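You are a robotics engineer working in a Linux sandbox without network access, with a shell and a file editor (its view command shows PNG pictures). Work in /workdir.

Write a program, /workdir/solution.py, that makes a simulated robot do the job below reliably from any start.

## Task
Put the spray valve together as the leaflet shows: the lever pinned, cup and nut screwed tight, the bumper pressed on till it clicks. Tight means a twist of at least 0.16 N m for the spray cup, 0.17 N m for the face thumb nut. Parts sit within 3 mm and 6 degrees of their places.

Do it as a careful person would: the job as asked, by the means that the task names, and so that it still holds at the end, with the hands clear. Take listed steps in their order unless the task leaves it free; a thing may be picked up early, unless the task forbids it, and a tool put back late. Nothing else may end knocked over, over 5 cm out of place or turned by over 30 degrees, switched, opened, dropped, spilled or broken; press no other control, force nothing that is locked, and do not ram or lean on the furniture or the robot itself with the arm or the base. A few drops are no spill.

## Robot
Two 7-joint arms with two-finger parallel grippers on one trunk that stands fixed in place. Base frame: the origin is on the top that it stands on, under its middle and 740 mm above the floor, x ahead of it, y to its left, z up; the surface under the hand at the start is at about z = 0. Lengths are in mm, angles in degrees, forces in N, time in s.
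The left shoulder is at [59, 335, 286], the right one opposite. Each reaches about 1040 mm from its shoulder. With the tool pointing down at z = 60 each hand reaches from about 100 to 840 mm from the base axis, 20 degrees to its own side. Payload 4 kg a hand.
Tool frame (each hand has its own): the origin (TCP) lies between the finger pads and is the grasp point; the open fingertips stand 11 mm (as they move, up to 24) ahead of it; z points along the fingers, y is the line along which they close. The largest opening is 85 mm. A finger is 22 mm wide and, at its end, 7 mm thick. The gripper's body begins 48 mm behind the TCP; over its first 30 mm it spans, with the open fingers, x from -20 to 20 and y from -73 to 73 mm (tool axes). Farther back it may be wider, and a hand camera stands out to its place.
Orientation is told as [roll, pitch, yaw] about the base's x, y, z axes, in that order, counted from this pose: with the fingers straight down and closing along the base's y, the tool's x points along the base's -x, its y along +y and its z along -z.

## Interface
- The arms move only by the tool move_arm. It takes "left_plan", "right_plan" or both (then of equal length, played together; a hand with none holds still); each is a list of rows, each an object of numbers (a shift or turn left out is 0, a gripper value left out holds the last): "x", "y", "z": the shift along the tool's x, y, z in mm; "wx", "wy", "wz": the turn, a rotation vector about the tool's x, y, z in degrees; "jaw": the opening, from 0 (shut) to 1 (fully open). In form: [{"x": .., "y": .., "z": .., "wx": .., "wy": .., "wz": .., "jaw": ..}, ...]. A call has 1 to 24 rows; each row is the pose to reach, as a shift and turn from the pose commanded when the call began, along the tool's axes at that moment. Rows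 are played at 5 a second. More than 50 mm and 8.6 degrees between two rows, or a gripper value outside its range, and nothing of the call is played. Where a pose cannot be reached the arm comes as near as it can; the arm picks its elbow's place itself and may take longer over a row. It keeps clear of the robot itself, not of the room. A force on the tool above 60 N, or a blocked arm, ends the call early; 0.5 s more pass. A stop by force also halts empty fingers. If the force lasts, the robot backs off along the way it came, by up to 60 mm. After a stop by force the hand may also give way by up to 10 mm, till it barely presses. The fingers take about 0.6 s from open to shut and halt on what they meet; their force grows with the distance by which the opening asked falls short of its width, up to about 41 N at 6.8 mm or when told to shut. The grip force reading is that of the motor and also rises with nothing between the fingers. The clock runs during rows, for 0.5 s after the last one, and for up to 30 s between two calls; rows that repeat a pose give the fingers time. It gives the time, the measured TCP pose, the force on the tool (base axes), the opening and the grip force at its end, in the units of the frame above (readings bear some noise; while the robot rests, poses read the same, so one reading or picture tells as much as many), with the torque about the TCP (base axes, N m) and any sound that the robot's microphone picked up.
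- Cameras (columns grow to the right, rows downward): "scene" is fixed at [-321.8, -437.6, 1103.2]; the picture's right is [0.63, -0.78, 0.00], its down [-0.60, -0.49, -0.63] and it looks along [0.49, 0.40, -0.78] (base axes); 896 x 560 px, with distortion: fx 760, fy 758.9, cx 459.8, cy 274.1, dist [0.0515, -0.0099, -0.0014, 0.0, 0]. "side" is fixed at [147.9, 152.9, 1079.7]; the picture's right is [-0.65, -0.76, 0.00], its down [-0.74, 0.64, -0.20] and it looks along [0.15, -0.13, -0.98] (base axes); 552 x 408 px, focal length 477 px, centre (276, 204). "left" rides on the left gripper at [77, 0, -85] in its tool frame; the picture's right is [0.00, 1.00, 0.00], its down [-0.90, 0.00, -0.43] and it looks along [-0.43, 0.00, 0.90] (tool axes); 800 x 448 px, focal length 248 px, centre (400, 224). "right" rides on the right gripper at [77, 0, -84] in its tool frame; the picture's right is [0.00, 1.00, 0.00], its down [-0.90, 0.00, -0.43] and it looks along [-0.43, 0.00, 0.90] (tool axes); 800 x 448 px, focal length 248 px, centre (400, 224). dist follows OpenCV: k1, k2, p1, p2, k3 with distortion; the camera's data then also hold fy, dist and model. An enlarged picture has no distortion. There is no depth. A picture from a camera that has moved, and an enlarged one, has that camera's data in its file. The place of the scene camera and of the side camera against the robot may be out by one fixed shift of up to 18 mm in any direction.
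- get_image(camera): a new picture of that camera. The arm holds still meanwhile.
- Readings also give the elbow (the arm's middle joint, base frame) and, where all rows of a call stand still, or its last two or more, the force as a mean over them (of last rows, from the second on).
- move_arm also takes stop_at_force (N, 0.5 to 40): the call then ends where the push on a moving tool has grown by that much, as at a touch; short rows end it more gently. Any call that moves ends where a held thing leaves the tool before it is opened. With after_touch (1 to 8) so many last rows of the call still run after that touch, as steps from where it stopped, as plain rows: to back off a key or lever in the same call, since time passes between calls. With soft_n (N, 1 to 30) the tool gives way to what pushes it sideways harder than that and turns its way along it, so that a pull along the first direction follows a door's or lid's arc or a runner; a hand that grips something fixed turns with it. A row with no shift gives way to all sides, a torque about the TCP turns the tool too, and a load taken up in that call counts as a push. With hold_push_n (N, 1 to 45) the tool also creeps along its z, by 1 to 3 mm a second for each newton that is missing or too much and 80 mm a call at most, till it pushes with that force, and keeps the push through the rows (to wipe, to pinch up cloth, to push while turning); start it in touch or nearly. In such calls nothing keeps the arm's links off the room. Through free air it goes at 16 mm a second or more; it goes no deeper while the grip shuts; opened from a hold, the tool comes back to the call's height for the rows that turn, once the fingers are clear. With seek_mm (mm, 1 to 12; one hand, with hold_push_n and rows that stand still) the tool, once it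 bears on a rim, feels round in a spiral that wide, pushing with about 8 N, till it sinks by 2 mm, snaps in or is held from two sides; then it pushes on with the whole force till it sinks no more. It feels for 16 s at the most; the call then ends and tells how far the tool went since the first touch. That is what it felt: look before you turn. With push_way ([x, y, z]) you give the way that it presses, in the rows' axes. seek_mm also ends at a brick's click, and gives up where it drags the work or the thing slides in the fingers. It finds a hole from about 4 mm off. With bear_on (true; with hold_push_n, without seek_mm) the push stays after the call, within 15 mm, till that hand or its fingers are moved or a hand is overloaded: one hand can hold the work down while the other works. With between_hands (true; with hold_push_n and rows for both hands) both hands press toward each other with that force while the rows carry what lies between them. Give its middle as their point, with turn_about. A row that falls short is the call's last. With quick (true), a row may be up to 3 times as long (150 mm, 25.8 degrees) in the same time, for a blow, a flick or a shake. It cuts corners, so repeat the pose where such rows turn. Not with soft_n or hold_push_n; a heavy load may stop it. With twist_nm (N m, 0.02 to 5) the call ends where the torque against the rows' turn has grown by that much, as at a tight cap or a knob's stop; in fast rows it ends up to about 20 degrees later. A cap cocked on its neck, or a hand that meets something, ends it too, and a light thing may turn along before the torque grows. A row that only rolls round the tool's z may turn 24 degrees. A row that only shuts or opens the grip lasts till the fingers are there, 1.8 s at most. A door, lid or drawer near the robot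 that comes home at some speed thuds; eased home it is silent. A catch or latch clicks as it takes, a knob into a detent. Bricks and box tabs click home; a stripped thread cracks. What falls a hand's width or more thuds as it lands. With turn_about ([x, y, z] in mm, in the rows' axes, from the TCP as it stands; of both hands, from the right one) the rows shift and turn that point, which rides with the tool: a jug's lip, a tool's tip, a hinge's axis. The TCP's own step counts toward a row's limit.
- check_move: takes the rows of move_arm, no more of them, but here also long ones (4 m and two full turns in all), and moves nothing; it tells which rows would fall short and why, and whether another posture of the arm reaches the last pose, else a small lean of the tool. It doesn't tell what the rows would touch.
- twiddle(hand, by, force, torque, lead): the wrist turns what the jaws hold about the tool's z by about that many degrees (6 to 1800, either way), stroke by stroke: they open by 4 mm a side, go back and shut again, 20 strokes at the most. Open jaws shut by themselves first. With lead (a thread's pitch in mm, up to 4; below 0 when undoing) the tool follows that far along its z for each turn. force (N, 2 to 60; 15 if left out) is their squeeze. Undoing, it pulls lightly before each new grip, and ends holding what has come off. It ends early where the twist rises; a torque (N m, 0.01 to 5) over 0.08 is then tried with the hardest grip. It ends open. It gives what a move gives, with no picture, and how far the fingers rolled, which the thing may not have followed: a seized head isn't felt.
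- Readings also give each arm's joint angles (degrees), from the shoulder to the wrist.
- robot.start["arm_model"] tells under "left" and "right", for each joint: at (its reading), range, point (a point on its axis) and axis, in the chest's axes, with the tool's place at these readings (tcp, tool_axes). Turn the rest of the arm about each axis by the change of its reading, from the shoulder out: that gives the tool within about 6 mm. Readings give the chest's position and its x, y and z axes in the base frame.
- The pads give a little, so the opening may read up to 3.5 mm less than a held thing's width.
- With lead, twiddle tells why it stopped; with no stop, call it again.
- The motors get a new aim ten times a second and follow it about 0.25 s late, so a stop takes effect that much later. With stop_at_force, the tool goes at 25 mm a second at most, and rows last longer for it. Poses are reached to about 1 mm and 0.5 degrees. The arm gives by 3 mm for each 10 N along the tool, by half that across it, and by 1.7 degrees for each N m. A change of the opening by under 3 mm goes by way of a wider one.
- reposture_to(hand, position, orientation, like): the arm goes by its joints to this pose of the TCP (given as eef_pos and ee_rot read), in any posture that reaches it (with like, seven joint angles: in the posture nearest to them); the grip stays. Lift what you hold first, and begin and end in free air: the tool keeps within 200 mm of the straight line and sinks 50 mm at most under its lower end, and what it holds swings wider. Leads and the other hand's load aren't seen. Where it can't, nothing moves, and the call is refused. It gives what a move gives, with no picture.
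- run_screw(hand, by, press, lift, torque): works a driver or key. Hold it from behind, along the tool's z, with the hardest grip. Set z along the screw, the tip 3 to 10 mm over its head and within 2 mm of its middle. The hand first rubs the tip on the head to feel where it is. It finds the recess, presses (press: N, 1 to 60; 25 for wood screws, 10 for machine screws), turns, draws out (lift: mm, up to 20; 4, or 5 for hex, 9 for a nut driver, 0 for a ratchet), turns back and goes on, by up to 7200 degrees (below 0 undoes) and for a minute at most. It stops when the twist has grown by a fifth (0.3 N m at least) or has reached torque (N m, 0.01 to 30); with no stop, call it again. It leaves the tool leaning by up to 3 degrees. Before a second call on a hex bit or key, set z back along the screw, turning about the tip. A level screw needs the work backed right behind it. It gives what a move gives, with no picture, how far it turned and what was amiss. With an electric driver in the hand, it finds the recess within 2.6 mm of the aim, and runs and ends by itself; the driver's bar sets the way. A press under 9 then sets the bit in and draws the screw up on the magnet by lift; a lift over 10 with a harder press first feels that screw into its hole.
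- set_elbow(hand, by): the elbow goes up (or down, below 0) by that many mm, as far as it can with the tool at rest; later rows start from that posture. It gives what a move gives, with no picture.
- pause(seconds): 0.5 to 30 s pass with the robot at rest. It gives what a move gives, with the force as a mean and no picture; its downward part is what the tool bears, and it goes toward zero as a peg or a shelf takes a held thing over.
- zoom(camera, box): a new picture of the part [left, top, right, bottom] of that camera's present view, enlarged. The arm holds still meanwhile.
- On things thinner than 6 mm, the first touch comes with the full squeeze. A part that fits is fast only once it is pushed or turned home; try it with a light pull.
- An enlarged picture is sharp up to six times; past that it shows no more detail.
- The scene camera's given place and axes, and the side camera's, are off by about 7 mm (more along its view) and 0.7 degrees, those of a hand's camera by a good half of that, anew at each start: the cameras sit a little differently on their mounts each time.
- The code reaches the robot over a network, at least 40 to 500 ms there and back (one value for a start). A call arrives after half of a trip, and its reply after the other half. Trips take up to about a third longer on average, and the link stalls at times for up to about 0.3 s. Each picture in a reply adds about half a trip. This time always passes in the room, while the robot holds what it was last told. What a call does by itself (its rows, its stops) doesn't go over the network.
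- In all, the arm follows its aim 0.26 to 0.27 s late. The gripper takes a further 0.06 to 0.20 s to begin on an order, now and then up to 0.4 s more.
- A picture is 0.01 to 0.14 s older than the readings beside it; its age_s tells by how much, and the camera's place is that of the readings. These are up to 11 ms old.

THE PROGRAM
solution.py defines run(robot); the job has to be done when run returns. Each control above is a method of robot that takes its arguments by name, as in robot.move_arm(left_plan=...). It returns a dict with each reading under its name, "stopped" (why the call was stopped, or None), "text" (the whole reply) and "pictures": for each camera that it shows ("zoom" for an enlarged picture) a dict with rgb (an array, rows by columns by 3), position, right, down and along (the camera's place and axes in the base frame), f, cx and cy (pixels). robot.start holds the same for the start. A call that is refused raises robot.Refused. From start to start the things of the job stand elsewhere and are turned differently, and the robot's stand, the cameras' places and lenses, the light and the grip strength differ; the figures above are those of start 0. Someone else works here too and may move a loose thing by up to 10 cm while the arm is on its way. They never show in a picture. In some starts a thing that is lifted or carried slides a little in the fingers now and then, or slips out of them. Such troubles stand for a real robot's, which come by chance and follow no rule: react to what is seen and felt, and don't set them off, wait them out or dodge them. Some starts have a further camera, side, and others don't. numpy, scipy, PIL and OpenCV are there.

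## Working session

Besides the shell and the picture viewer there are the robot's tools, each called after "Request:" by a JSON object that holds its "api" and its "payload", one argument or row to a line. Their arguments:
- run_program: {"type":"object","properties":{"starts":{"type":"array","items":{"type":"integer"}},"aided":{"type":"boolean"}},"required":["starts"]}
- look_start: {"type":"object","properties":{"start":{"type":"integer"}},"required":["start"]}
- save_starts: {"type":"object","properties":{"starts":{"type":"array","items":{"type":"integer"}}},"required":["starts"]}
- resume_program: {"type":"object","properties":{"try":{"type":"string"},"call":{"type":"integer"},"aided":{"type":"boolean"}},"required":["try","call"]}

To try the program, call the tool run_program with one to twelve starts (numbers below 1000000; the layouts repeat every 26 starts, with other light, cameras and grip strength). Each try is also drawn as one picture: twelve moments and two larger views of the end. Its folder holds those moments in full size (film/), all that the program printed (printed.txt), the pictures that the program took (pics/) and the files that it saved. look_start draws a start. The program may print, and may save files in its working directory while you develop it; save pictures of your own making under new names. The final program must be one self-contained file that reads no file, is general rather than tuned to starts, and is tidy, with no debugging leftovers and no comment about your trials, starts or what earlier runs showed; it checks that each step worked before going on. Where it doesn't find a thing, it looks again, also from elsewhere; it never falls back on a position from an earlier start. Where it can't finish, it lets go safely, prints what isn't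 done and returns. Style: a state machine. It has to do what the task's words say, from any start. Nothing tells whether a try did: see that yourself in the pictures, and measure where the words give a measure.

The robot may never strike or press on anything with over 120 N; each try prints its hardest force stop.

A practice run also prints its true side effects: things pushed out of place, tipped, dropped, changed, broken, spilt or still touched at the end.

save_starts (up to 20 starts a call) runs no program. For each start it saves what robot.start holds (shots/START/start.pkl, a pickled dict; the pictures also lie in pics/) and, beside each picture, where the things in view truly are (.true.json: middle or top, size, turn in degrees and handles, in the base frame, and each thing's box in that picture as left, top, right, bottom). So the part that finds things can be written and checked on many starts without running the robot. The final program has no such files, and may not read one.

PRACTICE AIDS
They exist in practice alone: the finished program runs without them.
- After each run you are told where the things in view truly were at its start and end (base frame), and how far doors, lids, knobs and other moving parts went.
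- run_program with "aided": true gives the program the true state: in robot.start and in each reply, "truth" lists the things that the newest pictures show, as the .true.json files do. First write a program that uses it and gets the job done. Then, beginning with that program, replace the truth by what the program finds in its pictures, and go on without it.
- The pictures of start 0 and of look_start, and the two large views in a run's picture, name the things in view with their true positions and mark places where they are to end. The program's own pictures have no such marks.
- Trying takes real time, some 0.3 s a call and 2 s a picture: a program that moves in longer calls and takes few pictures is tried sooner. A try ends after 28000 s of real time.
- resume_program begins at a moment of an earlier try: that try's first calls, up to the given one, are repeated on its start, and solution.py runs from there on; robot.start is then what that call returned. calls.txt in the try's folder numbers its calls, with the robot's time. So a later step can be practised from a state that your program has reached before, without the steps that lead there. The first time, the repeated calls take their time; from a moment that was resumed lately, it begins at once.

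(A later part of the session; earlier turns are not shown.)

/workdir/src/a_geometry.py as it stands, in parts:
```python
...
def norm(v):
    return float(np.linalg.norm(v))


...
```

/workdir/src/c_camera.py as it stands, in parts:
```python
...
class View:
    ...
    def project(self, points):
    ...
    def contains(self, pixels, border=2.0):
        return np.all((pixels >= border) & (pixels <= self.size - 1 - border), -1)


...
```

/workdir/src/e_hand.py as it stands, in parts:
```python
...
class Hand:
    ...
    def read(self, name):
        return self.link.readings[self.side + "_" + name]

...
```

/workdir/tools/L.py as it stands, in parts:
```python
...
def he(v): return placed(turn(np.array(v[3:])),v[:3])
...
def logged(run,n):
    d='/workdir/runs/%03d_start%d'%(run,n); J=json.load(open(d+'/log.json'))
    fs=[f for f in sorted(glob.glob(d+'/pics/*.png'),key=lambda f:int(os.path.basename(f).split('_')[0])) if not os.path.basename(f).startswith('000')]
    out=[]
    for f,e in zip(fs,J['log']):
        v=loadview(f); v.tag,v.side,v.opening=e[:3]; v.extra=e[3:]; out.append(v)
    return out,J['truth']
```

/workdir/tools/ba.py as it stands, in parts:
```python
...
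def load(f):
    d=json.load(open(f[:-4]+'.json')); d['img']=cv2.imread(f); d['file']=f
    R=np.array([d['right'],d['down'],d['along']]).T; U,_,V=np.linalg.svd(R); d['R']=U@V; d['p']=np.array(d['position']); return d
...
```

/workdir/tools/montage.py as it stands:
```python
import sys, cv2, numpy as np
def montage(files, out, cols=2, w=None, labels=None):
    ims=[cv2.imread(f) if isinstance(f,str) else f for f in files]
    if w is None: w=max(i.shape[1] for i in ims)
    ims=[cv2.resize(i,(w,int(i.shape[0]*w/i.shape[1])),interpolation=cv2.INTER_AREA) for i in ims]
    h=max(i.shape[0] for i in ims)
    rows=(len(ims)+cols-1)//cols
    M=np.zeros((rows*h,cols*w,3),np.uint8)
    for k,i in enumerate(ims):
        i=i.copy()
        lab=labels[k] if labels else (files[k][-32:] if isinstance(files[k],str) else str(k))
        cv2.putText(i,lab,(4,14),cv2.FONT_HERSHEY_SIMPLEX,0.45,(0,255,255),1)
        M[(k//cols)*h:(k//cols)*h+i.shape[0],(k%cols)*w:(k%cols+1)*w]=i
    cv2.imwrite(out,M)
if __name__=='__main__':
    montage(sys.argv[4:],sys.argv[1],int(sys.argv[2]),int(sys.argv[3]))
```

```bash
cd /workdir; cat src/e_hand.py src/f_shapes.py src/g_fitting.py
```

```text
# ------------------------------------------------------------------- hands

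class Trouble(Exception):
    """A step did not go as planned."""


class Link:
    """The line to the robot; it keeps the newest readings."""

    def __init__(self, robot):
        self.robot = robot
        self.readings = dict(robot.start)

    def call(self, name, **arguments):
        reply = getattr(self.robot, name)(**arguments)
        if name != "check_move":
            self.readings.update(reply)
        return reply


class Hand:
    def __init__(self, link, room, side):
        self.link, self.room, self.side = link, room, side
        self.other = None
        self.load = np.zeros((0, 3))
        start = link.robot.start
        self.linkage = Linkage(start["arm_model"][side], np.array(start["chest position"]), side)
        self.correction = np.eye(4)
        self.bias = np.zeros(3)
        self.aim = self.reading
        self.note_bias(View(start["pictures"][side]))

    def read(self, name):
        return self.link.readings[self.side + "_" + name]

    @property
    def reading(self):
        return from_reading(self.read("eef_pos"), self.read("ee_rot"))

    @property
    def pose(self):
        return shift(*self.bias) @ self.reading

    @property
    def joints(self):
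        return np.array(self.read("joint angles"), float)

    @property
    def opening(self):
        return float(self.read("gripper_width"))

    @property
    def force(self):
        return np.array(self.read("contact_force"), float)

    def note_bias(self, view):
        """A picture tells the tool's place more exactly than the pose reading does."""
        bias = (view.given @ inverse(MOUNT))[:3, 3] - self.reading[:3, 3]
        if norm(bias) < 2.5:
            self.bias = bias

    # -- moving

    def rows(self, poses, opening=None):
        rows, last = [], np.zeros(3)
        for T in poses:
            step = inverse(self.aim) @ shift(*-self.bias) @ T
            vector = turn_vector(step)
            last = min((vector + 360.0 * k * unit(vector) for k in (-1, 0, 1)), key=lambda v: norm(v - last))
            row = dict(zip(("x", "y", "z", "wx", "wy", "wz"), map(float, [*step[:3, 3], *last])))
            if opening is not None:
                row["jaw"] = float(np.clip(opening / FULL_OPENING, 0.0, 1.0))
            rows.append(row)
        return rows

    @property
    def goal(self):
        """The pose that the hand was last told to take."""
        return shift(*self.bias) @ self.aim

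    def play(self, poses, opening=None, **options):
        """Go through the poses; the reply of the last call, which may have been stopped."""
        for first in range(0, len(poses), 24):
            batch = poses[first:first + 24]
            reply = self.link.call("move_arm", **{self.side + "_plan": self.rows(batch, opening)}, **options)
            self.aim = shift(*-self.bias) @ batch[-1]
            distance, angle = apart(self.aim, self.reading)
            if reply["stopped"] or "hold_push_n" in options or "soft_n" in options or distance > 12.0 or angle > 5.0:
                self.aim = self.reading
                break
        return reply

    def line(self, T, step=45.0, opening=None, **options):
        return self.play(blend(self.goal, T, step, min(8.0, step)), opening, **options)

    def slide(self, vector, step=45.0, opening=None, **options):
        return self.line(shift(*vector) @ self.goal, step, opening, **options)

    def set_fingers(self, opening, rows=1):
        return self.play([self.goal] * rows, opening)

    def settle(self, T, across=Z, within=0.3):
        """Come to T in free air and trim what is left of the error across a direction."""
        self.line(T, 15.0)
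        for _ in range(4):
            error = T[:3, 3] - self.pose[:3, 3]
            error -= across * (error @ across)
            if norm(error) <= within:
                break
            self.slide(0.7 * error)

    def work(self, name, **arguments):
        """A control that moves the hand by itself."""
        reply = self.link.call(name, hand=self.side, **arguments)
        self.aim = self.reading
        return reply

    def solids(self):
        """This arm and hand, as an obstacle to the other."""
        T = self.pose
        return [*(Solid(shift(*centre), 62.0) for centre in self.linkage.balls(self.joints)), post(T, 55, -350, -165),
                block(T, [-55, -60, -170], [97, 60, -80]), block(T, [-20, -75, -80], [20, 75, -15]),
                block(T, [-11, -self.opening / 2 - 14, -15], [11, self.opening / 2 + 14, 24])]

    def room_along(self, poses, joints, skin, solids):
        """How much room the hand and the arm have at each of some poses."""
        points = np.array([np.vstack([carry(T, skin), self.linkage.balls(q)[3:]]) for T, q in zip(poses, joints)])
        return clearance(points, solids, np.where(np.arange(points.shape[1]) < len(skin), 0.0, 50.0))

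    def halts(self, T, joints):
        """Places to halt at near a pose: drawn back, raised, or upright high above it."""
        halts = []
        for back, up in ((50, 0), (110, 0), (0, 70), (40, 130), (0, max(300.0 - T[2, 3], 40.0)), (90, 220)):
            P = raised(T @ shift(z=-back), up)
            near = self.linkage.posture(P, joints)
            if near is not None and self.linkage.margin(near) > -5.0:
                halts.append((P, near))
        away = (T[:3, 3] - self.linkage.shoulder) * [1, 1, 0]
        for reach, height in ((np.clip(norm(away), 300.0, 560.0), 320.0), (330.0, 420.0)):
            spot = self.linkage.shoulder * [1, 1, 0] + reach * unit(away) + height * Z
            near = self.linkage.solve(placed(DOWN, spot), 15.0)
            near[6] = np.clip(joints[6], -160.0, 160.0)
            halts.append((placed(self.linkage.forward(near)[0], spot), near))
        return halts

    def route(self, T, barred):
        """The quickest clear way to T as a list of halts (pose and joints), or None."""
        goal = self.linkage.posture(T, self.joints)
        if goal is None:
            return None
        skin = np.vstack([hand_skin(self.opening)[::3], self.load])
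        solids = self.room.solids() + self.other.solids()
        stops = [(self.pose, self.joints), (T, goal)]
        ends = list(zip([self.pose, T], self.room_along(*zip(*stops), skin, solids)))
        stops += self.halts(*stops[0]) + self.halts(*stops[1])
        stops.append((self.linkage.forward(self.linkage.rest)[0], self.linkage.rest))

        def clear(start, end):
            poses, joints = self.linkage.sweep(*start, *end)
            places = np.array([P[:3, 3] for P in poses])
            bulge = np.linalg.norm(places - np.linspace(places[0], places[-1], len(poses)), axis=1).max()
            if bulge > 170.0 or places[:, 2].min() < places[[0, -1], 2].min() - 40.0:
                return False
            wanted = [min(28.0, *(room + 0.15 * np.dot(apart(P, E), [1, 2]) for E, room in ends)) - 2.0 for P in poses]
            return bool(np.all(self.room_along(poses, joints, skin, solids) >= wanted))

        postures = np.array([joints for _, joints in stops])
        lengths = np.abs(postures[:, None] - postures).max(2) + 22.0
        for start, end in barred:
            lengths[np.ix_(np.abs(postures - start).max(1) < 6.0, np.abs(postures - end).max(1) < 1.0)] = 0.0
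        tried = set()
        while True:
            before = csgraph.dijkstra(lengths, indices=0, return_predecessors=True)[1]
            if before[1] < 0:
                return None
            path = [1]
            while path[0] != 0:
                path.insert(0, before[path[0]])
            for leg in zip(path, path[1:]):
                if leg not in tried and not clear(stops[leg[0]], stops[leg[1]]):
                    lengths[leg] = lengths[leg[::-1]] = 0.0
                    break
                tried.add(leg)
            else:
                return [stops[i] for i in path[1:]]

    def drive(self, T, joints):
        """Go to T by the joints; False if the robot will not."""
        position, orientation = to_reading(shift(*-self.bias) @ T)
        try:
            self.work("reposture_to", position=position, orientation=orientation, like=[float(q) for q in joints])
        except self.link.robot.Refused:
            return False
        distance, angle = apart(self.pose, T)
        if distance > 8.0 or angle > 4.0:
            raise Trouble("the %s arm was stopped on its way" % self.side)
        self.aim = shift(*-self.bias) @ T
        return True

    def travel(self, T, opening=None):
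        """Go to T by a way that keeps clear of the room and of the other arm."""
        barred = []
        while len(barred) < 5:
            halts = self.route(T, barred)
            if halts is None:
                break
            for halt in halts:
                if not self.drive(*halt):
                    barred.append((self.joints, halt[1]))
                    break
            else:
                if opening is not None and abs(opening - self.opening) > 1.5:
                    self.set_fingers(opening)
                return
        raise Trouble("the %s hand finds no way to its goal" % self.side)

    def cost(self, T, opening, without=(), room=12.0):
        """How much effort it takes to bring the hand to T; None if it cannot stand there."""
        joints = self.linkage.posture(T, self.joints)
        if joints is None or self.linkage.margin(joints) < 4.0:
            return None
        solids = self.room.solids(without) + self.other.solids()
        if self.room_along([T], [joints], np.vstack([hand_skin(opening), self.load]), solids)[0] < room:
            return None
        return self.linkage.effort(self.joints, joints)

    # -- looking

    def watch(self, eyes, target):
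        """Bring the camera to the handiest of these places, looking at the target."""
        choices = []
        for eye in eyes:
            along = unit(np.asarray(target) - eye)
            first = unit(np.cross(along, X if abs(along[0]) < 0.9 else Y))
            for roll in range(0, 360, 30):
                T = aimed(np.asarray(eye, float), target, carry(turn(along, roll), first))
                cost = self.cost(T, FULL_OPENING, room=15.0)
                if cost is not None:
                    choices.append((cost, len(choices), T))
        for _, _, T in sorted(choices)[:3]:
            try:
                return self.travel(T, FULL_OPENING)
            except Trouble:
                continue
        raise Trouble("the %s camera finds no place to look from" % self.side)

    def look(self, point=None, radius=None):
        """A picture of this hand's camera, enlarged to hold a ball of that radius round the point."""
        if point is None:
            picture = self.link.call("get_image", camera=self.side)["pictures"][self.side]
        else:
            c = carry(inverse(self.pose @ MOUNT @ self.correction), point)
            half = np.clip(FOCAL * radius * norm(c) / max(c[2], 1.0) ** 2, HEIGHT / 12, HEIGHT / 2)
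            half = np.array([half * WIDTH / HEIGHT, half])
            middle = np.array([WIDTH, HEIGHT]) / 2
            middle = np.clip(middle + FOCAL * c[:2] / max(c[2], 1.0), half, 2 * middle - half)
            box = [int(round(v)) for v in (*(middle - half), *(middle + half))]
            picture = self.link.call("zoom", camera=self.side, box=box)["pictures"]["zoom"]
        view = View(picture, self.correction)
        self.note_bias(view)
        view.tool, view.opening = view.given @ inverse(MOUNT), self.opening
        return view


# ------------------------------------------------------------------ shapes
# A shape is a list of pieces, each a flat outline that is either turned on a lathe or drawn out to a prism.

ALONG_X, ALONG_Y = turn(Y, 90.0) @ turn(Z, 90.0), turn(X, -90.0) @ turn(Z, -90.0)


class Piece:
    """Something with edges to be seen, which also hides what lies behind it."""
    GRID = 8.0

    def __init__(self, outline, T, weight):
        self.outline, self.pose, self.weight = np.array(outline, float), T, weight
        self.inverse = inverse(T)
        self.origin = self.outline.min(0) - 1.0
        self.mask = np.zeros(((np.ptp(self.outline, axis=0) + 2.0) * self.GRID).astype(int)[::-1], np.uint8)
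        cv2.fillPoly(self.mask, [np.round((self.outline - self.origin) * self.GRID).astype(np.int32)], 1)
        self.mask = cv2.erode(self.mask, np.ones((3, 3), np.uint8))

    def within(self, u, v):
        columns = np.clip((u - self.origin[0]) * self.GRID + 0.5, 0, self.mask.shape[1] - 1).astype(int)
        rows = np.clip((v - self.origin[1]) * self.GRID + 0.5, 0, self.mask.shape[0] - 1).astype(int)
        return self.mask[rows, columns] > 0

    @staticmethod
    def stroke(a, b, spacing):
        count = int(norm(b - a) / spacing) + 1
        return np.hstack([a + np.outer((np.arange(count) + 0.5) / count, b - a), np.tile(unit(b - a), (count, 1))])


class Lathe(Piece):
    """Rows of (radius, z, weight of the edge there) turned about z; the last row joins the first."""

    def __init__(self, rows, T=np.eye(4), weight=1.0):
        self.rows = np.array(rows, float)
        super().__init__(np.where(self.rows[:, :2] * [1, 0] + [0, 1] == 0, -1.0, self.rows[:, :2]), T, weight)

    def holds(self, p):
        return self.within(np.hypot(p[..., 0], p[..., 1]), p[..., 2])

    def edges(self, eye, spacing):
        for (r, z, weight), (r2, z2, _) in zip(self.rows, np.roll(self.rows, -1, 0)):
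            if r > 0 and weight > 0:
                a = np.linspace(0, 2 * np.pi, int(2 * np.pi * r / spacing) + 8, endpoint=False)
                yield np.stack([r * np.cos(a), r * np.sin(a), z + 0 * a, -np.sin(a), np.cos(a), 0 * a], 1), weight
            if min(r, r2) > 0 and z2 - z > 1.5 and self.weight > 0:
                graze = (r + (eye[2] - z) * (r2 - r) / (z2 - z)) / max(np.hypot(*eye[:2]), 1e-6)
                for side in (-1, 1) if abs(graze) < 0.9 else ():
                    out = heading(bearing(eye) + side * np.degrees(np.arccos(graze)))
                    yield self.stroke(r * out + z * Z, r2 * out + z2 * Z, spacing), self.weight


class Prism(Piece):
    """An outline in x and y drawn out from one z to another."""

    def __init__(self, outline, first, last, T=np.eye(4), weight=1.0):
        super().__init__(outline, T, weight)
        self.ends = first, last

    def holds(self, p):
        return self.within(p[..., 0], p[..., 1]) & (p[..., 2] > self.ends[0] + 0.15) & (p[..., 2] < self.ends[1] - 0.15)

    def edges(self, eye, spacing):
        corners = np.hstack([self.outline, np.zeros((len(self.outline), 1))])
        for before, a, b in zip(np.roll(corners, 1, 0), corners, np.roll(corners, -1, 0)) if self.weight > 0 else ():
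            for z in self.ends:
                yield self.stroke(a + z * Z, b + z * Z, spacing), self.weight
            if angle_between(a - before, b - a) > 35.0:
                yield self.stroke(a + self.ends[0] * Z, a + self.ends[1] * Z, spacing), self.weight


def brick(low, high, T=np.eye(4), weight=1.0):
    return Prism([low[:2], (high[0], low[1]), high[:2], (low[0], high[1])], low[2], high[2], T, weight)


def polygon(sides, across):
    """A regular outline with a flat toward +x."""
    return [across / 2 / np.cos(np.pi / sides) * heading((k + 0.5) * 360.0 / sides)[:2] for k in range(sides)]


def tube(inner, outer, first, last, T=np.eye(4), weight=1.0):
    return Lathe([(inner, first, weight), (outer, first, weight), (outer, last, weight), (inner, last, weight)], T, weight)


SIGHT_STEPS = np.cumsum(0.45 * 1.09 ** np.arange(44))


def hidden(points, eye, scenery):
    """Which points the eye cannot see; scenery: pairs of a shape and its pose."""
    reach = np.linalg.norm(eye - points, axis=1)[:, None, None]
    steps = points[:, None] + np.minimum(SIGHT_STEPS[:, None], reach - 15.0) * unit(eye - points)[:, None]
    covered = np.zeros(len(points), bool)
    for shape, T in scenery:
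        for piece in shape:
            covered |= piece.holds(carry(piece.inverse @ inverse(T), steps)).any(1)
    return covered


def contour(shape, T, view, spacing, scenery=()):
    """The edges of a shape that a view should show: points and directions in the shape's frame, weights, edge numbers."""
    found = []
    for piece in shape:
        for strokes, weight in piece.edges(carry(piece.inverse @ inverse(T), view.eye), spacing):
            found.append(np.hstack([carry(piece.pose, strokes[:, :3]), strokes[:, 3:] @ piece.pose[:3, :3].T,
                                    np.tile([weight, len(found)], (len(strokes), 1))]))
    found = np.vstack(found)
    found = found[view.contains(view.project(carry(T, found[:, :3])), 4.0)]
    found = found[~hidden(carry(T, found[:, :3]), view.eye, [(shape, T), *scenery])]
    return found[:, :3], found[:, 3:6], found[:, 6], found[:, 7].astype(int)


# ----------------------------------------------------------------- fitting

class Edges:
    """The edges of a picture at about one scale (in pixels)."""
    BINS = 8

    def __init__(self, view, blur):
        lab = cv2.cvtColor(view.rgb.astype(np.float32) / 255.0, cv2.COLOR_RGB2Lab)
        lab[..., 0] *= 70.0 / max(float(np.percentile(lab[::4, ::4, 0], 90)), 35.0)
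        smooth = cv2.GaussianBlur(lab, (0, 0), blur)
        gain = 2.5 * np.hypot(blur, 1.0) / 8.0
        self.slopes = [cv2.Sobel(smooth, cv2.CV_32F, *order, scale=gain) for order in ((1, 0), (0, 1))]
        self.maps = None

    @staticmethod
    def merit(contrast):
        return contrast ** 2 / (contrast ** 2 + 5.0 ** 2) * (0.7 + 0.3 * np.minimum(contrast / 30.0, 1.0))

    def across(self, pixels, normals, reach):
        """For each pixel, the offsets of the edges that cross its normal and their merits."""
        offsets = np.arange(-reach - 1, reach + 2, dtype=float)
        places = pixels[:, None] + offsets[:, None] * normals[:, None]
        du, dv = (sample(slope, places) for slope in self.slopes)
        nu, nv = normals[:, None, :1], normals[:, None, 1:]
        strength, sideways = np.linalg.norm(du * nu + dv * nv, axis=2), np.linalg.norm(dv * nu - du * nv, axis=2)
        low, middle, high = strength[:, :-2], strength[:, 1:-1], strength[:, 2:]
        peak = (middle >= low) & (middle > high) & (middle > 1.5 * sideways[:, 1:-1])
        fine = 0.5 * (high - low) / np.maximum(2 * middle - low - high, 1e-6)
        return offsets[1:-1] + np.clip(fine, -0.5, 0.5), self.merit(middle) * peak

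    def nearness(self, spread):
        """For each direction of a normal, a map that is high near edges of that direction."""
        du, dv = self.slopes
        uu, uv, vv = (du * du).sum(2), (du * dv).sum(2), (dv * dv).sum(2)
        angle = 0.5 * np.arctan2(2 * uv, uu - vv)
        strength = np.sqrt(0.5 * (uu + vv + np.hypot(2 * uv, uu - vv)))
        u, v = np.meshgrid(*(np.arange(n, dtype=np.float32) for n in strength.shape[::-1]))
        beside = [cv2.remap(strength, u + s * np.cos(angle), v + s * np.sin(angle), cv2.INTER_LINEAR) for s in (-1, 1)]
        ridge = self.merit(strength) * (strength >= np.maximum(*beside))
        size = 2 * int(round(spread / 2)) + 1
        maps = []
        for k in range(self.BINS):
            fitting = ridge * (np.abs(np.cos(angle - np.pi * k / self.BINS)) > np.cos(np.radians(20.0)))
            grown = cv2.dilate(fitting.astype(np.float32), cv2.getStructuringElement(cv2.MORPH_ELLIPSE, (size, size)))
            maps.append(cv2.GaussianBlur(grown, (0, 0), 0.3 * spread + 0.3))
        return np.array(maps)


def nudged(T, frame, amounts):
    """T shifted (first three amounts) and turned (last three) in the axes of frame, about its origin."""
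    return frame @ placed(turn(amounts[3:]), amounts[:3]) @ inverse(frame) @ T


def scale_at(view, point):
    """Pixels for each mm at a point."""
    return view.focal[0] / max((point - view.eye) @ view.pose[:3, 2], 20.0)


def normals_of(view, points, directions):
    pixels = view.project(points)
    along = view.project(points + 0.05 * directions) - pixels
    return pixels, unit(along)[:, ::-1] * [1, -1]


def pixel_rates(view, points, frame):
    """How the points' pixels move with each of the six amounts of nudged()."""
    pixels = view.project(points)
    return np.stack([(view.project(carry(nudged(np.eye(4), frame, 0.05 * e), points)) - pixels) / 0.05
                     for e in np.eye(6)], -1)


class Fit:
    """A shape laid onto some views. spans: how far it may be off, in the six amounts of nudged()."""

    def __init__(self, shape, T, views, spans, frame=None, scenery=(), grain=0.25):
        self.shape, self.views, self.scenery = shape, views, scenery
        self.start, self.frame = T, T if frame is None else frame
        self.spans, self.amounts = np.array(spans, float), np.zeros(6)
        self.size = max(np.ptp(piece.outline, axis=0).max() for piece in shape)
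        self.scales = [scale_at(view, self.frame[:3, 3]) for view in views]
        self.grains = [max(grain * scale, 1.0) for scale in self.scales]
        self.edges = [Edges(view, np.clip(0.4 * g, 0.8, 2.5)) for view, g in zip(views, self.grains)]
        tries = [self.refine(amounts) for amounts in self.search()]
        self.support, self.amounts, self.shares = max(tries, key=lambda t: t[0] - 0.02 * self.strain(t[1]))
        self.pose = nudged(T, self.frame, self.amounts)

    def strain(self, amounts):
        return np.sum((amounts / np.maximum(self.spans, 1e-6)) ** 2, -1)

    def contours(self, T, coarse=1.0):
        return [contour(self.shape, T, view, coarse * max(self.size / 60.0, 3.0 / scale),
                        [*self.scenery, *fingers_in(view)]) for view, scale in zip(self.views, self.scales)]

    def search(self):
        """The few most promising amounts within the spans."""
        looks = []
        for view, (points, directions, weights, _) in zip(self.views, self.contours(self.start, 1.6)):
            points = carry(self.start, points)
            pixels, normals = normals_of(view, points, directions @ self.start[:3, :3].T)
            bins = np.round(np.arctan2(normals[:, 1], normals[:, 0]) / np.pi * Edges.BINS).astype(int) % Edges.BINS
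            looks.append((pixels, pixel_rates(view, points, self.frame), bins, weights))
        rates = np.vstack([look[1].reshape(-1, 6) / g for look, g in zip(looks, self.grains)])
        if len(rates) < 16:
            return [self.amounts]
        _, sizes, modes = np.linalg.svd(rates * self.spans / np.sqrt(len(rates) / 2), full_matrices=False)
        spread = 1.5
        while np.prod(2 * np.floor(1.1 * sizes / spread) + 1) > 5000:
            spread *= 1.15
        axes = [spread / size * np.arange(-n, n + 1) for size, n in zip(sizes + 1e-9, np.floor(1.1 * sizes / spread))]
        grid = np.stack(np.meshgrid(*axes, indexing="ij"), -1)
        amounts = grid.reshape(-1, 6) @ modes * self.spans
        scores, total = np.zeros(len(amounts)), sum(look[3].sum() for look in looks)
        for view, edges, g, (pixels, rates, bins, weights) in zip(self.views, self.edges, self.grains, looks):
            maps = edges.nearness(spread * g)
            places = np.clip(pixels + np.tensordot(amounts, rates, (1, 2)) + 0.5, 0, view.size - 1).astype(int)
            scores += maps[bins, places[..., 1], places[..., 0]] @ weights / total
        scores = (scores - 0.02 * self.strain(amounts)).reshape(grid.shape[:-1])
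        peaks = np.flatnonzero(scores == ndimage.maximum_filter(scores, 3, mode="nearest"))
        self.spread = spread
        return amounts[peaks[np.argsort(-scores.ravel()[peaks])[:3]]]

    def refine(self, amounts):
        """Pull the contour onto the nearest edges; gives the support, the amounts and each view's support."""
        amounts, spread = amounts.copy(), getattr(self, "spread", 1.5)
        for stage, slack in enumerate(np.geomspace(max(spread, 1.5), 0.8, 4)):
            T = nudged(self.start, self.frame, amounts)
            if stage in (0, 2):
                contours = self.contours(T)
            rates, offsets, merits, weights, owners = [], [], [], [], []
            for index, (view, edges, g) in enumerate(zip(self.views, self.edges, self.grains)):
                points, directions, weight, _ = contours[index]
                points = carry(T, points)
                pixels, normals = normals_of(view, points, directions @ T[:3, :3].T)
                offset, merit = edges.across(pixels, normals, int(3 * slack * max(self.grains)) + 1)
                rates.append(np.einsum("nk,nkj->nj", normals, pixel_rates(view, points, self.frame)) / g)
                offsets.append(offset / g), merits.append(merit), weights.append(weight)
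                owners.append(np.full(len(points), index))
            rates, offsets, merits, weights, owners = map(np.concatenate, (rates, offsets, merits, weights, owners))
            if len(rates) < 8:
                return 0.0, amounts, np.zeros(len(self.views))
            step, each = np.zeros(6), np.arange(len(rates))
            for _ in range(5):
                pulls = merits * np.exp(-0.5 * ((offsets - (rates @ step)[:, None]) / slack) ** 2)
                best = pulls.argmax(1)
                pull = pulls[each, best] * weights * (40.0 / weights.sum() / slack ** 2)
                stiffness = 1.0 / np.maximum(self.spans, 1e-6) ** 2
                step = np.linalg.solve(rates.T @ (rates * pull[:, None]) + np.diag(stiffness),
                                       rates.T @ (pull * offsets[each, best]) - stiffness * amounts)
            amounts += step
        held = pulls[each, best] * weights
        shares = [held[owners == k].sum() / max(weights[owners == k].sum(), 1e-6) for k in range(len(self.views))]
        return float(held.sum() / weights.sum()), amounts, np.array(shares)


def fingers_in(view):
    """The fingers of the hand that took a view, as scenery."""
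    if view.opening is None:
        return []
    tip = tip_reach(view.opening)
    return [(FINGER, view.tool @ turn(Z, side) @ shift(0.0, view.opening / 2, tip)) for side in (0.0, 180.0)]


FINGER = [Prism([(-0.3, 0.5), (9, 0.5), (9, -5), (14, -9), (16, -30), (36, -50), (36, -75), (-0.3, -75)], -11.8, 11.8, ALONG_X)]
```

```bash
cd /workdir; cat tools/L.py tools/dev.py tools/mk.sh tools/pr.sh tools/last.sh; cat exp/common14.py; ls; ls exp; ls shots/0 shots/0/pics
```

```text
import glob,pickle,json,sys,os
sys.path.insert(0,'/workdir/tools')
exec(''.join(open(f).read() for f in sorted(glob.glob('/workdir/src/[a-z]_*.py')))+open('/workdir/tools/dev.py').read())
from montage import montage
_d=pickle.load(open('/workdir/shots/0/start.pkl','rb'))
LK={h:Linkage(_d['arm_model'][h],np.array(_d['chest position']),h) for h in('left','right')}
def he(v): return placed(turn(np.array(v[3:])),v[:3])
def loadview(f,corr=np.eye(4)):
    d=json.load(open(f[:-4]+'.json')); d['rgb']=cv2.imread(f)[...,::-1]; v=View(d,corr); v.tool=v.given@inverse(MOUNT); v.file=f; return v
def dots(v,pts,col=(0,0,255),img=None,r=10):
    im=v.rgb[...,::-1].copy() if img is None else img
    for p in v.project(pts).reshape(-1,2):
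        if np.all(np.abs(p)<5000): cv2.circle(im,tuple((p*16).round().astype(int).tolist()),r,col,-1,cv2.LINE_AA,4)
    return im
def overlay(shape,T,v,scenery=(),col=(0,0,255),img=None,spacing=None,r=14):
    p=contour(shape,T,v,spacing or 7/scale_at(v,T[:3,3]),[*scenery,*fingers_in(v)])[0]
    return dots(v,carry(T,p),col,img,r)
def sheet(ims,cols=2,w=900,out='/workdir/tmp/m.png'):
    ims=[cv2.resize(i,(w,int(w*0.56)),interpolation=cv2.INTER_AREA) for i in ims]
    while len(ims)%cols: ims.append(np.zeros_like(ims[0]))
    cv2.imwrite(out,np.vstack([np.hstack(ims[i:i+cols]) for i in range(0,len(ims),cols)]))
def V(run,n,side,opening=None,kind='zoom'):
    v=loadview(glob.glob('/workdir/runs/%03d_*/pics/%03d_%s.png'%(run,n,kind))[0],he(HE0[side])); v.opening=opening; return v
def tune(make,p0,jobs,names=None,steps=(0.6,0.4,0.25,0.2,0.15),prior=1.0):
    """jobs: list of (views, pose function of p, scenery); make(p)->shape. Least squares on all of p."""
    p=np.array(p0,float)
    E={id(v):Edges(v,1.2) for vs,_,_ in jobs for v in vs}
    for slack in steps:
        A,Ob,Me,W=[],[],[],[]
        shapes=[make(p+0.02*e) for e in np.eye(len(p))]; sh=make(p)
        for vs,pf,sc in jobs:
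            T=pf(p)
            for v in vs:
                s=scale_at(v,T[:3,3]); 
                pts,d,w,idx=contour(sh,T,v,4/s,[*sc,*fingers_in(v)])
                if len(pts)<3: continue
                px,n=normals_of(v,carry(T,pts),d@T[:3,:3].T); s=np.median([scale_at(v,q) for q in carry(T,pts)[::5]])
                J=[]
                for k,sk in enumerate(shapes):
                    Tk=pf(p+0.02*np.eye(len(p))[k]); rows=[]
                    for piece in sk:
                        for st,_ in piece.edges(carry(piece.inverse@inverse(Tk),v.eye),0.15):
                            rows.append(np.hstack([carry(piece.pose,st[:,:3]),st[:,3:]@piece.pose[:3,:3].T]))
                    q=np.zeros_like(pts)
                    for e in np.unique(idx):
                        m=idx==e; R=rows[min(e,len(rows)-1)]
                        j=((pts[m][:,None]-R[:,:3])**2).sum(2).argmin(1); a=R[j,:3]; t=R[j,3:]
                        q[m]=a+t*((pts[m]-a)*t).sum(1,keepdims=True)
                    J.append(q if k<0 else ((v.project(carry(Tk,q))-px)*n).sum(1)/0.02/s)
                o,me=E[id(v)].across(px,n,30)
                A.append(np.array(J).T); Ob.append(o/s); Me.append(me); W.append(w)
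        A,Ob,Me,W=map(np.concatenate,(A,Ob,Me,W)); st=np.zeros(len(p)); ea=np.arange(len(A))
        for _ in range(8):
            pl=Me*np.exp(-0.5*((Ob-(A@st)[:,None])/slack)**2); b=pl.argmax(1); w=pl[ea,b]*W
            st=np.linalg.solve(A.T@(A*w[:,None])+prior*np.eye(len(p)),A.T@(w*Ob[ea,b])-prior*(p-p0))
        p+=st
    print('support %.2f'%(w.sum()/W.sum()),' '.join('%s=%.2f'%(n,x) for n,x in zip(names or range(len(p)),p)))
    return p
class Fake:
    class Refused(Exception): pass
def fake(n=0):
    rb=Fake(); rb.start=pickle.load(open('/workdir/shots/%d/start.pkl'%n,'rb'))
    link,L,R=_plain_setup(rb); TRUTH.clear()
    for f in glob.glob('/workdir/shots/%d/pics/*.true.json'%n): _note_truth({'truth':json.load(open(f))['things']})
    furnish(L.room); return link,L,R
def logged(run,n):
    d='/workdir/runs/%03d_start%d'%(run,n); J=json.load(open(d+'/log.json'))
    fs=[f for f in sorted(glob.glob(d+'/pics/*.png'),key=lambda f:int(os.path.basename(f).split('_')[0])) if not os.path.basename(f).startswith('000')]
    out=[]
    for f,e in zip(fs,J['log']):
        v=loadview(f); v.tag,v.side,v.opening=e[:3]; v.extra=e[3:]; out.append(v)
    return out,J['truth']


# ---- development aids (not part of the final program)
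import time as _time
np.set_printoptions(suppress=True, precision=2, linewidth=220)
TRUTH = {}
_plain_call = Link.call
_count = [0]
VERBOSE = [True]


def _note_truth(reply):
    for t in reply.get("truth") or []:
        name = t["name"].split()[-1]
        if name == "tray":
            name = "trayL" if t["size"][2] > 15 else "trayR"
        TRUTH[name] = t


def _logged_call(self, name, **arguments):
    t0 = _time.time()
    _count[0] += 1
    try:
        reply = _plain_call(self, name, **arguments)
    except self.robot.Refused as e:
        print("#%d %s REFUSED %s" % (_count[0], name, e))
        raise
    _note_truth(reply)
    side = arguments.get("hand") or arguments.get("camera") or ("left" if "left_plan" in arguments else "right")
    opts = {k: v for k, v in arguments.items() if not k.endswith("_plan") and k not in ("hand", "camera", "like", "box", "position", "orientation")}
    if name == "check_move":
        if side + " hand would fall short" in reply:
            print("#%d check %s: %s" % (_count[0], side, reply["text"][:400].replace("\n", " | ")))
    elif name in ("get_image", "zoom"):
        if VERBOSE[0]: print("#%d %s %s" % (_count[0], name, side))
    elif VERBOSE[0] or reply["stopped"]:
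        if side not in ("left", "right"): side = "left"
        r = self.readings
        n = len(arguments.get(side + "_plan", []))
        print("#%d %s %s%s %s p=%s r=%s F=%s M=%s w=%.1f g=%.0f q=%s t=%.0f (%.1fs)%s" % (
            _count[0], name.replace("move_arm", "mv").replace("reposture_to", "rp"), side[0], n or "", opts or "", r[side + "_eef_pos"], r[side + "_ee_rot"], r[side + "_contact_force"], r[side + "_torque"],
            r[side + "_gripper_width"], r[side + "_grasp_force"], [int(q) for q in r[side + "_joint angles"]], r["time_s"], _time.time() - t0,
            " STOP: %s" % reply["stopped"].split("; the commanded")[0][:150] if reply["stopped"] else ""))
        known = ("time_s", "left_", "right_", "chest", "left joints", "right joints", "truth", "stops so far", "stopped in")
        extra = [l for l in reply["text"].split("\n") if l.strip() and not l.startswith(known)]
        if extra: print("    TEXT:", " | ".join(extra)[:700])
    return reply


Link.call = _logged_call


def truth(name):
    return np.array(TRUTH[name]["centre"], float)


def body_truth():
    t = TRUTH["body"]
    return shift(t["centre"][0], t["centre"][1], 0) @ turn(Z, t["yaw"])


def tell(link, *names):
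    link.call("get_image", camera="scene")
    B = body_truth()
    for n in names:
        t = TRUTH[n]
        print("TRUTH", n, t["centre"], "in body", carry(inverse(B), t["centre"]), "yaw", t["yaw"], "tilt", t["tilt"], t["foot_top_z"])


HE0 = {'left': np.array([-0.33, 1.55, 2.1, -0.04, -0.30, 0.0]), 'right': np.array([2.64, -5.3, -2.0, 0.04, 0.02, 0.16])}


def setup(robot, he=HE0):
    link = Link(robot)
    _note_truth(robot.start)
    room = Room()
    hands = Hand(link, room, "left"), Hand(link, room, "right")
    hands[0].other, hands[1].other = hands[1], hands[0]
    if he:
        for h in hands:
            h.correction = placed(turn(he[h.side][3:]), he[h.side][:3])
    return (link, *hands)


def down(position, camera, lean=0.0, toward=None):
    """Tool down with the camera toward a bearing; lean: the hand's back tips toward a bearing (default: the camera's)."""
    T = turn(Z, camera + 180.0) @ DOWN
    toward = camera if toward is None else toward
    return placed(turn(heading(toward + 90.0), lean) @ T, position)


_plain_setup = setup


def setup(robot, he=HE0):
    if "arm_model" not in robot.start or "left" not in robot.start.get("pictures", {}):
        import pickle
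        first = pickle.load(open("/workdir/shots/0/start.pkl", "rb"))
        merged = dict(robot.start)
        merged.setdefault("arm_model", first["arm_model"])
        merged["pictures"] = {c: robot.get_image(camera=c)["pictures"][c] for c in ("left", "right")}
        robot.start = merged
    return _plain_setup(robot, he)


def furnish(room, skip=()):
    for name, t in TRUTH.items():
        T = shift(t["centre"][0], t["centre"][1]) @ turn(Z, t["yaw"])
        room.things.pop(name, None)
        if name in skip:
            continue
        if name == "body":
            room.things[name] = body_solids(T)
        elif name.startswith("tray"):
            room.things[name] = tray_solids(T @ turn(Z, 90))
        elif name == "leaflet":
            room.things[name] = leaflet_solids(T @ turn(Z, 90) @ shift(-96))
        elif name == "lever":
            room.things[name] = [block(T, [-18, -61, 4], [18, 61, 28])] if t["centre"][2] < 40 else [block(T, [-18, -8, 40], [18, 8, 164])]
        else:
            room.things[name] = [post(T, max(t["size"][0], t["size"][2] if t["tilt"] > 45 else 0) / 2, *t["foot_top_z"])]


def best_down(H, position, opening, without, bearings=range(0, 360, 15)):
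    c = [(H.cost(down(position, b), opening, without, 1.0), b) for b in bearings]
    return min(x for x in c if x[0] is not None)[1]
#!/bin/bash
# usage: mk.sh experiment.py  -> solution.py made of src + dev + experiment
cd /workdir; cat src/[a-z]_*.py tools/dev.py "$@" > solution.py; python -m py_compile solution.py
#!/bin/bash
cd /workdir; d=$(ls -d runs/* | tail -1); echo $d $(tail -1 $d/calls.txt); grep -vE "get_image|^(time_s|left_|right_|chest|stops so|strokes|fingers rolled|stopped:)" $d/printed.txt | sed -e 's/, /,/g' -e "s/stopped in row \([0-9]*\) ([a-z]* hand): the force on the tool changed.*/row \1 force/" | cut -c1-${2:-260} | tail -${1:-80}
#!/bin/bash
# usage: last.sh N cols width : montage of the last N zooms of the newest run
cd /workdir; d=$(ls -d runs/* | tail -1); echo $d
python tools/montage.py tmp/m.png ${2:-3} ${3:-600} $(ls $d/pics/*_zoom.png | tail -$1)

def fetch(H, name, foot, tips, width, radius, height):
    c = truth(name)
    z = foot + tips + tip_reach(width)
    b = best_down(H, [c[0], c[1], z], width + 16, [name])
    P = down([c[0], c[1], z], b)
    H.travel(raised(P, 45), width + 16)
    H.look(c, radius + 10)
    H.line(raised(P, 6), 15, stop_at_force=5)
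    H.settle(P, across=np.zeros(3))
    H.set_fingers(0)
    held = inverse(H.pose) @ shift(c[0], c[1], foot)
    held[1, 3] = 0
    furnish(H.room, [name, "cup"])
    H.slide([0, 0, 30], 10)
    H.look(carry(H.pose @ held, [0, 0, height / 2]), radius + 10)
    H.load = carry(held, tube_skin(radius, 0, height + 1, height))
    return held


def over(H, held, B2, z, off=(0, 0, 0)):
    b = best_down(H, carry(B2, [0, 0, 290]), 47, [])
    return lambda h: placed(down([0, 0, 0], b), carry(B2, [0, 0, z + h]) + off - carry(down([0, 0, 0], b), held[:3, 3]))


__pycache__
exp
pics
runs
shots
solution.py
src
start0
tmp
tools
common14.py
e1.py
e10.py
e11.py
e12.py
e13.py
e14.py
e15.py
e16.py
e17.py
e18.py
e19.py
e2.py
e3.py
e4.py
e5.py
e6.py
e7.py
e8.py
e9.py
shots/0:
pics
start.pkl

shots/0/pics:
000_left.json
000_left.png
000_left.true.json
000_right.json
000_right.png
000_right.true.json
000_scene.json
000_scene.png
000_scene.true.json
000_side.json
000_side.png
000_side.true.json
```

View /workdir/start0/pics/000_scene.png

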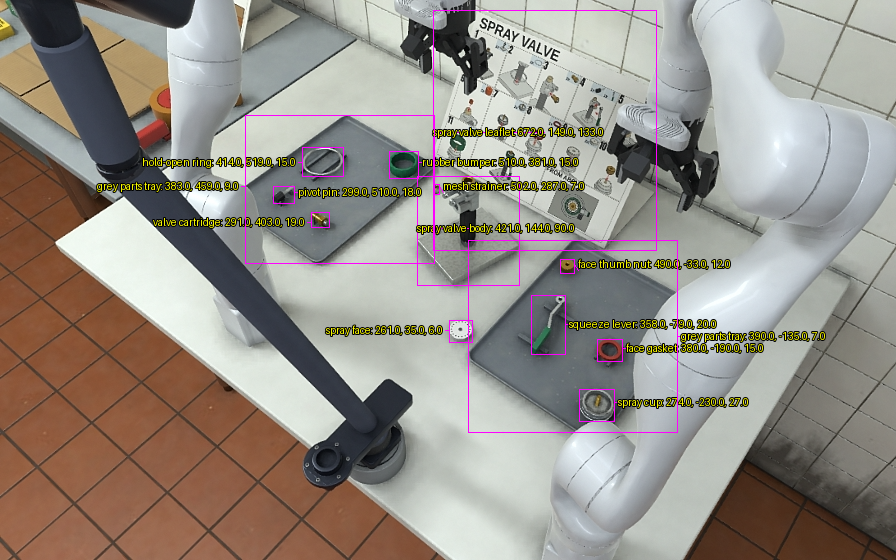

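```bash
cd /workdir; cat tools/gripmodel.py tools/gripmodel3.py; cat exp/e19.py; python - <<'E'
exec(open('tools/L.py').read())
vs,tr=logged(36,0)
print([(v.tag,v.side,v.opening) for v in vs])
for k,t in tr.items(): print(k,t)
E
```

```text
exec(open('tools/L.py').read())
views=[]
for n in range(12):
    vs,_=logged(36,n)
    for v in vs:
        if v.tag=='finger' and v.opening>80: v.key=(n,v.side); views.append(v)
ref=[v for v in views if v.key==(0,'left')][1]
segs=[((144,82),(75,183),11),((188,60),(109,183),11),((168,54),(196,54),8),((209,141),(148,279),-11),((128,281.5),(145,281.5),-11),
((118,301),(168,434),-10),((270,352),(335,352),11),((340,353),(398,371),11),((267,354),(263,375),14),((87,136),(48,188),6.5),((85,206),(110,206),6.5),((136,80),(118,94),6.5)]
def cam(v,c): return inverse(v.tool)@v.given@he(c)
def proj(v,c,P):
    C=cam(v,c); q=(P-C[:3,3])@C[:3,:3]; return q[...,:2]/q[...,2:]*v.focal+v.centre
C=cam(ref,HE0['left']); S=[]
for a,b,x in segs:
    r=np.c_[(np.array([a,b],float)-ref.centre)/ref.focal,[1,1]]@C[:3,:3].T
    S.append(C[:3,3]+r*((x-C[0,3])/r[:,:1]))
S=np.array(S); print(S.reshape(-1,6))
class Wire(Piece):
    def __init__(s,S): s.S=S; super().__init__([(-40,-40),(40,-40),(40,40)],np.eye(4),1.0)
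    def holds(s,p): return np.zeros(p.shape[:-1],bool)
    def edges(s,eye,sp):
        for a,b in s.S: yield s.stroke(a,b,sp),1.0
full=lambda S: np.concatenate([S,S*[1,-1,1]])
def calib(v,S):
    o=v.opening; v.opening=None
    f=Fit([Wire(full(S))],v.tool,[v],[7,7,7,.5,.5,.5],frame=placed(v.given,v.tool[:3,3]),grain=0.3)
    f=Fit([Wire(full(S))],f.pose,[v],[1.5,1.5,3,1,1,1],frame=placed(v.given,v.tool[:3,3]),grain=0.15)
    v.opening=o
    Cc=inverse(v.given)@v.tool@inverse(f.pose)@v.given
    return np.r_[Cc[:3,3],turn_vector(Cc)],f.support
cs={}
for v in views:
    c,s=calib(v,S); print(v.key,c,'%.2f'%s)
    if s>cs.get(v.key,(0,0))[1]: cs[v.key]=(c,s)
pickle.dump((S,cs),open('tmp/grip0.pkl','wb'))
src=open('tools/gripmodel.py').read()
exec(src[:src.index("cs={}")].replace("print(S.reshape(-1,6))",""))
S,cs=pickle.load(open('tmp/grip1.pkl','rb'))
S=np.delete(S,[5,8],0)
ims=[]
for v in views:
    if v.key in((2,'left'),(2,'right')):
        v.opening=None; fr=placed(v.given,v.tool[:3,3]); W=[Wire(full(S))]
        fs=[Fit(W,nudged(v.tool,fr,np.array([0,0,z,0,0,0.])),[v],[6,10,3,.3,.3,.3],frame=fr,grain=0.5) for z in range(-20,21,5)]
        print([round(f.support,2) for f in fs])
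        f=max(fs,key=lambda f:f.support)
        f=Fit(W,f.pose,[v],[1.5,1.5,3,1,1,1],frame=fr,grain=0.15)
        Cc=inverse(v.given)@v.tool@inverse(f.pose)@v.given
        print(np.r_[Cc[:3,3],turn_vector(Cc)],f.support)
        ims.append(overlay(W,f.pose,v))
sheet(ims[:2],2,800)

import json
def run(robot):
    t0 = _time.time()
    link, L, R = setup(robot, None)
    VERBOSE[0] = False
    log = []
    def zoom(H, box, tag):
        r = link.call("zoom", camera=H.side, box=box)
        log.append((tag, H.side, H.opening))
    def both(poses, opening):
        n = max(len(blend(H.goal, T)) for H, T in zip((L, R), poses))
        plans = {}
        for H, T in zip((L, R), poses):
            path = blend(H.goal, T)
            plans[H.side + "_plan"] = H.rows(path + path[-1:] * (n - len(path)), opening)
        link.call("move_arm", **plans)
        for H, T in zip((L, R), poses): H.aim = shift(*-H.bias) @ T
    y0 = truth("leaflet")[1]
    for H in (L, R): zoom(H, [215, 240, 585, 447], "finger")
    both([L.goal, R.goal], 40)
    for H in (L, R): zoom(H, [290, 250, 510, 373], "finger")
    both([L.goal, R.goal], 0)
    for H in (L, R): zoom(H, [290, 250, 510, 373], "finger")
    both([down([300, 230, 470], 180), down([300, -230, 470], 180)], 85)
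    for H in (L, R):
        zoom(H, [215, 240, 585, 447], "finger")
        link.call("get_image", camera=H.side); log.append(("wide", H.side, H.opening))
        for u in (160, 400):
            for v in (0, 130):
                zoom(H, [u, v, u + 240, v + 135], "tile")
    link.call("get_image", camera="scene"); log.append(("scene", "scene", 0))
    json.dump({"log": log, "truth": TRUTH}, open("log.json", "w"))
    print("real", _time.time() - t0, _time.time(), link.readings["time_s"])
[('finger', 'left', 85.3), ('finger', 'right', 85.4), ('finger', 'left', 40.4), ('finger', 'right', 40.4), ('finger', 'left', 0.0), ('finger', 'right', 0.0), ('finger', 'left', 85.2), ('wide', 'left', 85.2), ('tile', 'left', 85.2), ('tile', 'left', 85.2), ('tile', 'left', 85.2), ('tile', 'left', 85.2), ('finger', 'right', 85.4), ('wide', 'right', 85.4), ('tile', 'right', 85.4), ('tile', 'right', 85.4), ('tile', 'right', 85.4), ('tile', 'right', 85.4), ('scene', 'scene', 0)]
body {'name': 'spray valve body', 'centre': [421.0, 144.0, 90.0], 'size': [150.0, 120.0, 180.0], 'yaw': 163.0, 'tilt': 0, 'foot_top_z': [0.0, 180.0]}
ring {'name': 'hold-open ring', 'centre': [414.0, 519.0, 15.0], 'size': [84.0, 84.0, 5.0], 'yaw': -91.0, 'tilt': 0, 'foot_top_z': [12.0, 17.0]}
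cartridge {'name': 'valve cartridge', 'centre': [291.0, 403.0, 19.0], 'size': [21.0, 21.0, 36.0], 'yaw': -1.0, 'tilt': 90, 'foot_top_z': [8.0, 30.0]}
lever {'name': 'squeeze lever', 'centre': [358.0, -79.0, 20.0], 'size': [35.0, 16.0, 121.0], 'yaw': -90.0, 'tilt': 90, 'foot_top_z': [12.0, 28.0]}
pin {'name': 'pivot pin', 'centre': [299.0, 510.0, 18.0], 'size': [16.0, 16.0, 48.0], 'yaw': -91.0, 'tilt': 90, 'foot_top_z': [10.0, 26.0]}
strainer {'name': 'mesh strainer', 'centre': [502.0, 287.0, 7.0], 'size': [13.0, 13.0, 14.0], 'yaw': 71.0, 'tilt': 0, 'foot_top_z': [0.0, 14.0]}
restrictor {'name': 'flow restrictor', 'centre': [541.0, 225.0, 5.0], 'size': [13.0, 13.0, 10.0], 'yaw': 80.0, 'tilt': 0, 'foot_top_z': [0.0, 10.0]}
gasket {'name': 'face gasket', 'centre': [380.0, -190.0, 15.0], 'size': [40.0, 40.0, 6.0], 'yaw': -90.0, 'tilt': 0, 'foot_top_z': [12.0, 18.0]}
face {'name': 'spray face', 'centre': [261.0, 35.0, 6.0], 'size': [40.0, 40.0, 11.0], 'yaw': -53.0, 'tilt': 0, 'foot_top_z': [0.0, 11.0]}
cup {'name': 'spray cup', 'centre': [274.0, -230.0, 27.0], 'size': [54.0, 54.0, 46.0], 'yaw': -7.0, 'tilt': 0, 'foot_top_z': [4.0, 50.0]}
nut {'name': 'face thumb nut', 'centre': [490.0, -33.0, 12.0], 'size': [25.0, 25.0, 16.0], 'yaw': -107.0, 'tilt': 0, 'foot_top_z': [4.0, 20.0]}
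bumper {'name': 'rubber bumper', 'centre': [510.0, 381.0, 15.0], 'size': [59.0, 59.0, 22.0], 'yaw': -46.0, 'tilt': 0, 'foot_top_z': [4.0, 26.0]}
leaflet {'name': 'spray valve leaflet', 'centre': [672.0, 149.0, 133.0], 'size': [420.0, 193.0, 265.0], 'yaw': -90.0, 'tilt': 0, 'foot_top_z': [0.0, 265.0]}
trayR {'name': 'grey parts tray', 'centre': [390.0, -135.0, 7.0], 'size': [260.0, 340.0, 14.0], 'yaw': -90.0, 'tilt': 0, 'foot_top_z': [0.0, 14.0]}
trayL {'name': 'grey parts tray', 'centre': [383.0, 459.0, 9.0], 'size': [260.0, 340.0, 18.0], 'yaw': -91.0, 'tilt': 0, 'foot_top_z': [0.0, 18.0]}
```

```bash
cd /workdir; cat > tmp/s.py <<'E'
exec(open('tools/L.py').read())
corr=pickle.load(open('tmp/grip1.pkl','rb'))[1]
corr={k:v[0] for k,v in corr.items()}
corr[(2,'left')]=np.array((2.44,2.91,8.32,-.11,-.24,.8)); corr[(2,'right')]=np.array((0.48,2.7,8.47,.07,-.22,.29))
pickle.dump(corr,open('tmp/corr36.pkl','wb'))
def ortho(n,level=10,res=0.6):
    vs,tr=logged(36,n)
    xs=np.arange(680,-60,-res); ys=np.arange(680,-680,-res)
    P=np.stack([*np.meshgrid(xs,ys,indexing='ij'),np.full((len(xs),len(ys)),level)],-1)
    out=np.zeros(P.shape,np.uint8); best=np.full(P.shape[:2],1e9)
    for v in vs:
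        if v.tag not in('tile','wide'): continue
        v.pose=v.given@he(corr[(n,v.side)])
        px=v.project(P); ok=v.contains(px,0)
        d=np.linalg.norm(P-v.eye,axis=-1)+(1000 if v.tag=='wide' else 0)
        m=ok&(d<best); best[m]=d[m]
        im=cv2.remap(v.rgb,px.astype(np.float32),None,cv2.INTER_LINEAR); out[m]=im[m]
    return out[...,::-1]
cv2.imwrite('tmp/m.png',ortho(int(sys.argv[1]),res=0.8))
E
python tmp/s.py 0
```

```text
Traceback (most recent call last):
  File "/workdir/tmp/s.py", line 19, in <module>
    cv2.imwrite('tmp/m.png',ortho(int(sys.argv[1]),res=0.8))
                            ~~~~~^^^^^^^^^^^^^^^^^^^^^^^^^^
  File "/workdir/tmp/s.py", line 13, in ortho
    v.pose=v.given@he(corr[(n,v.side)])
                   ~~^^^^^^^^^^^^^^^^^^
  File "<string>", line 7, in he
IndexError: invalid index to scalar variable.
```

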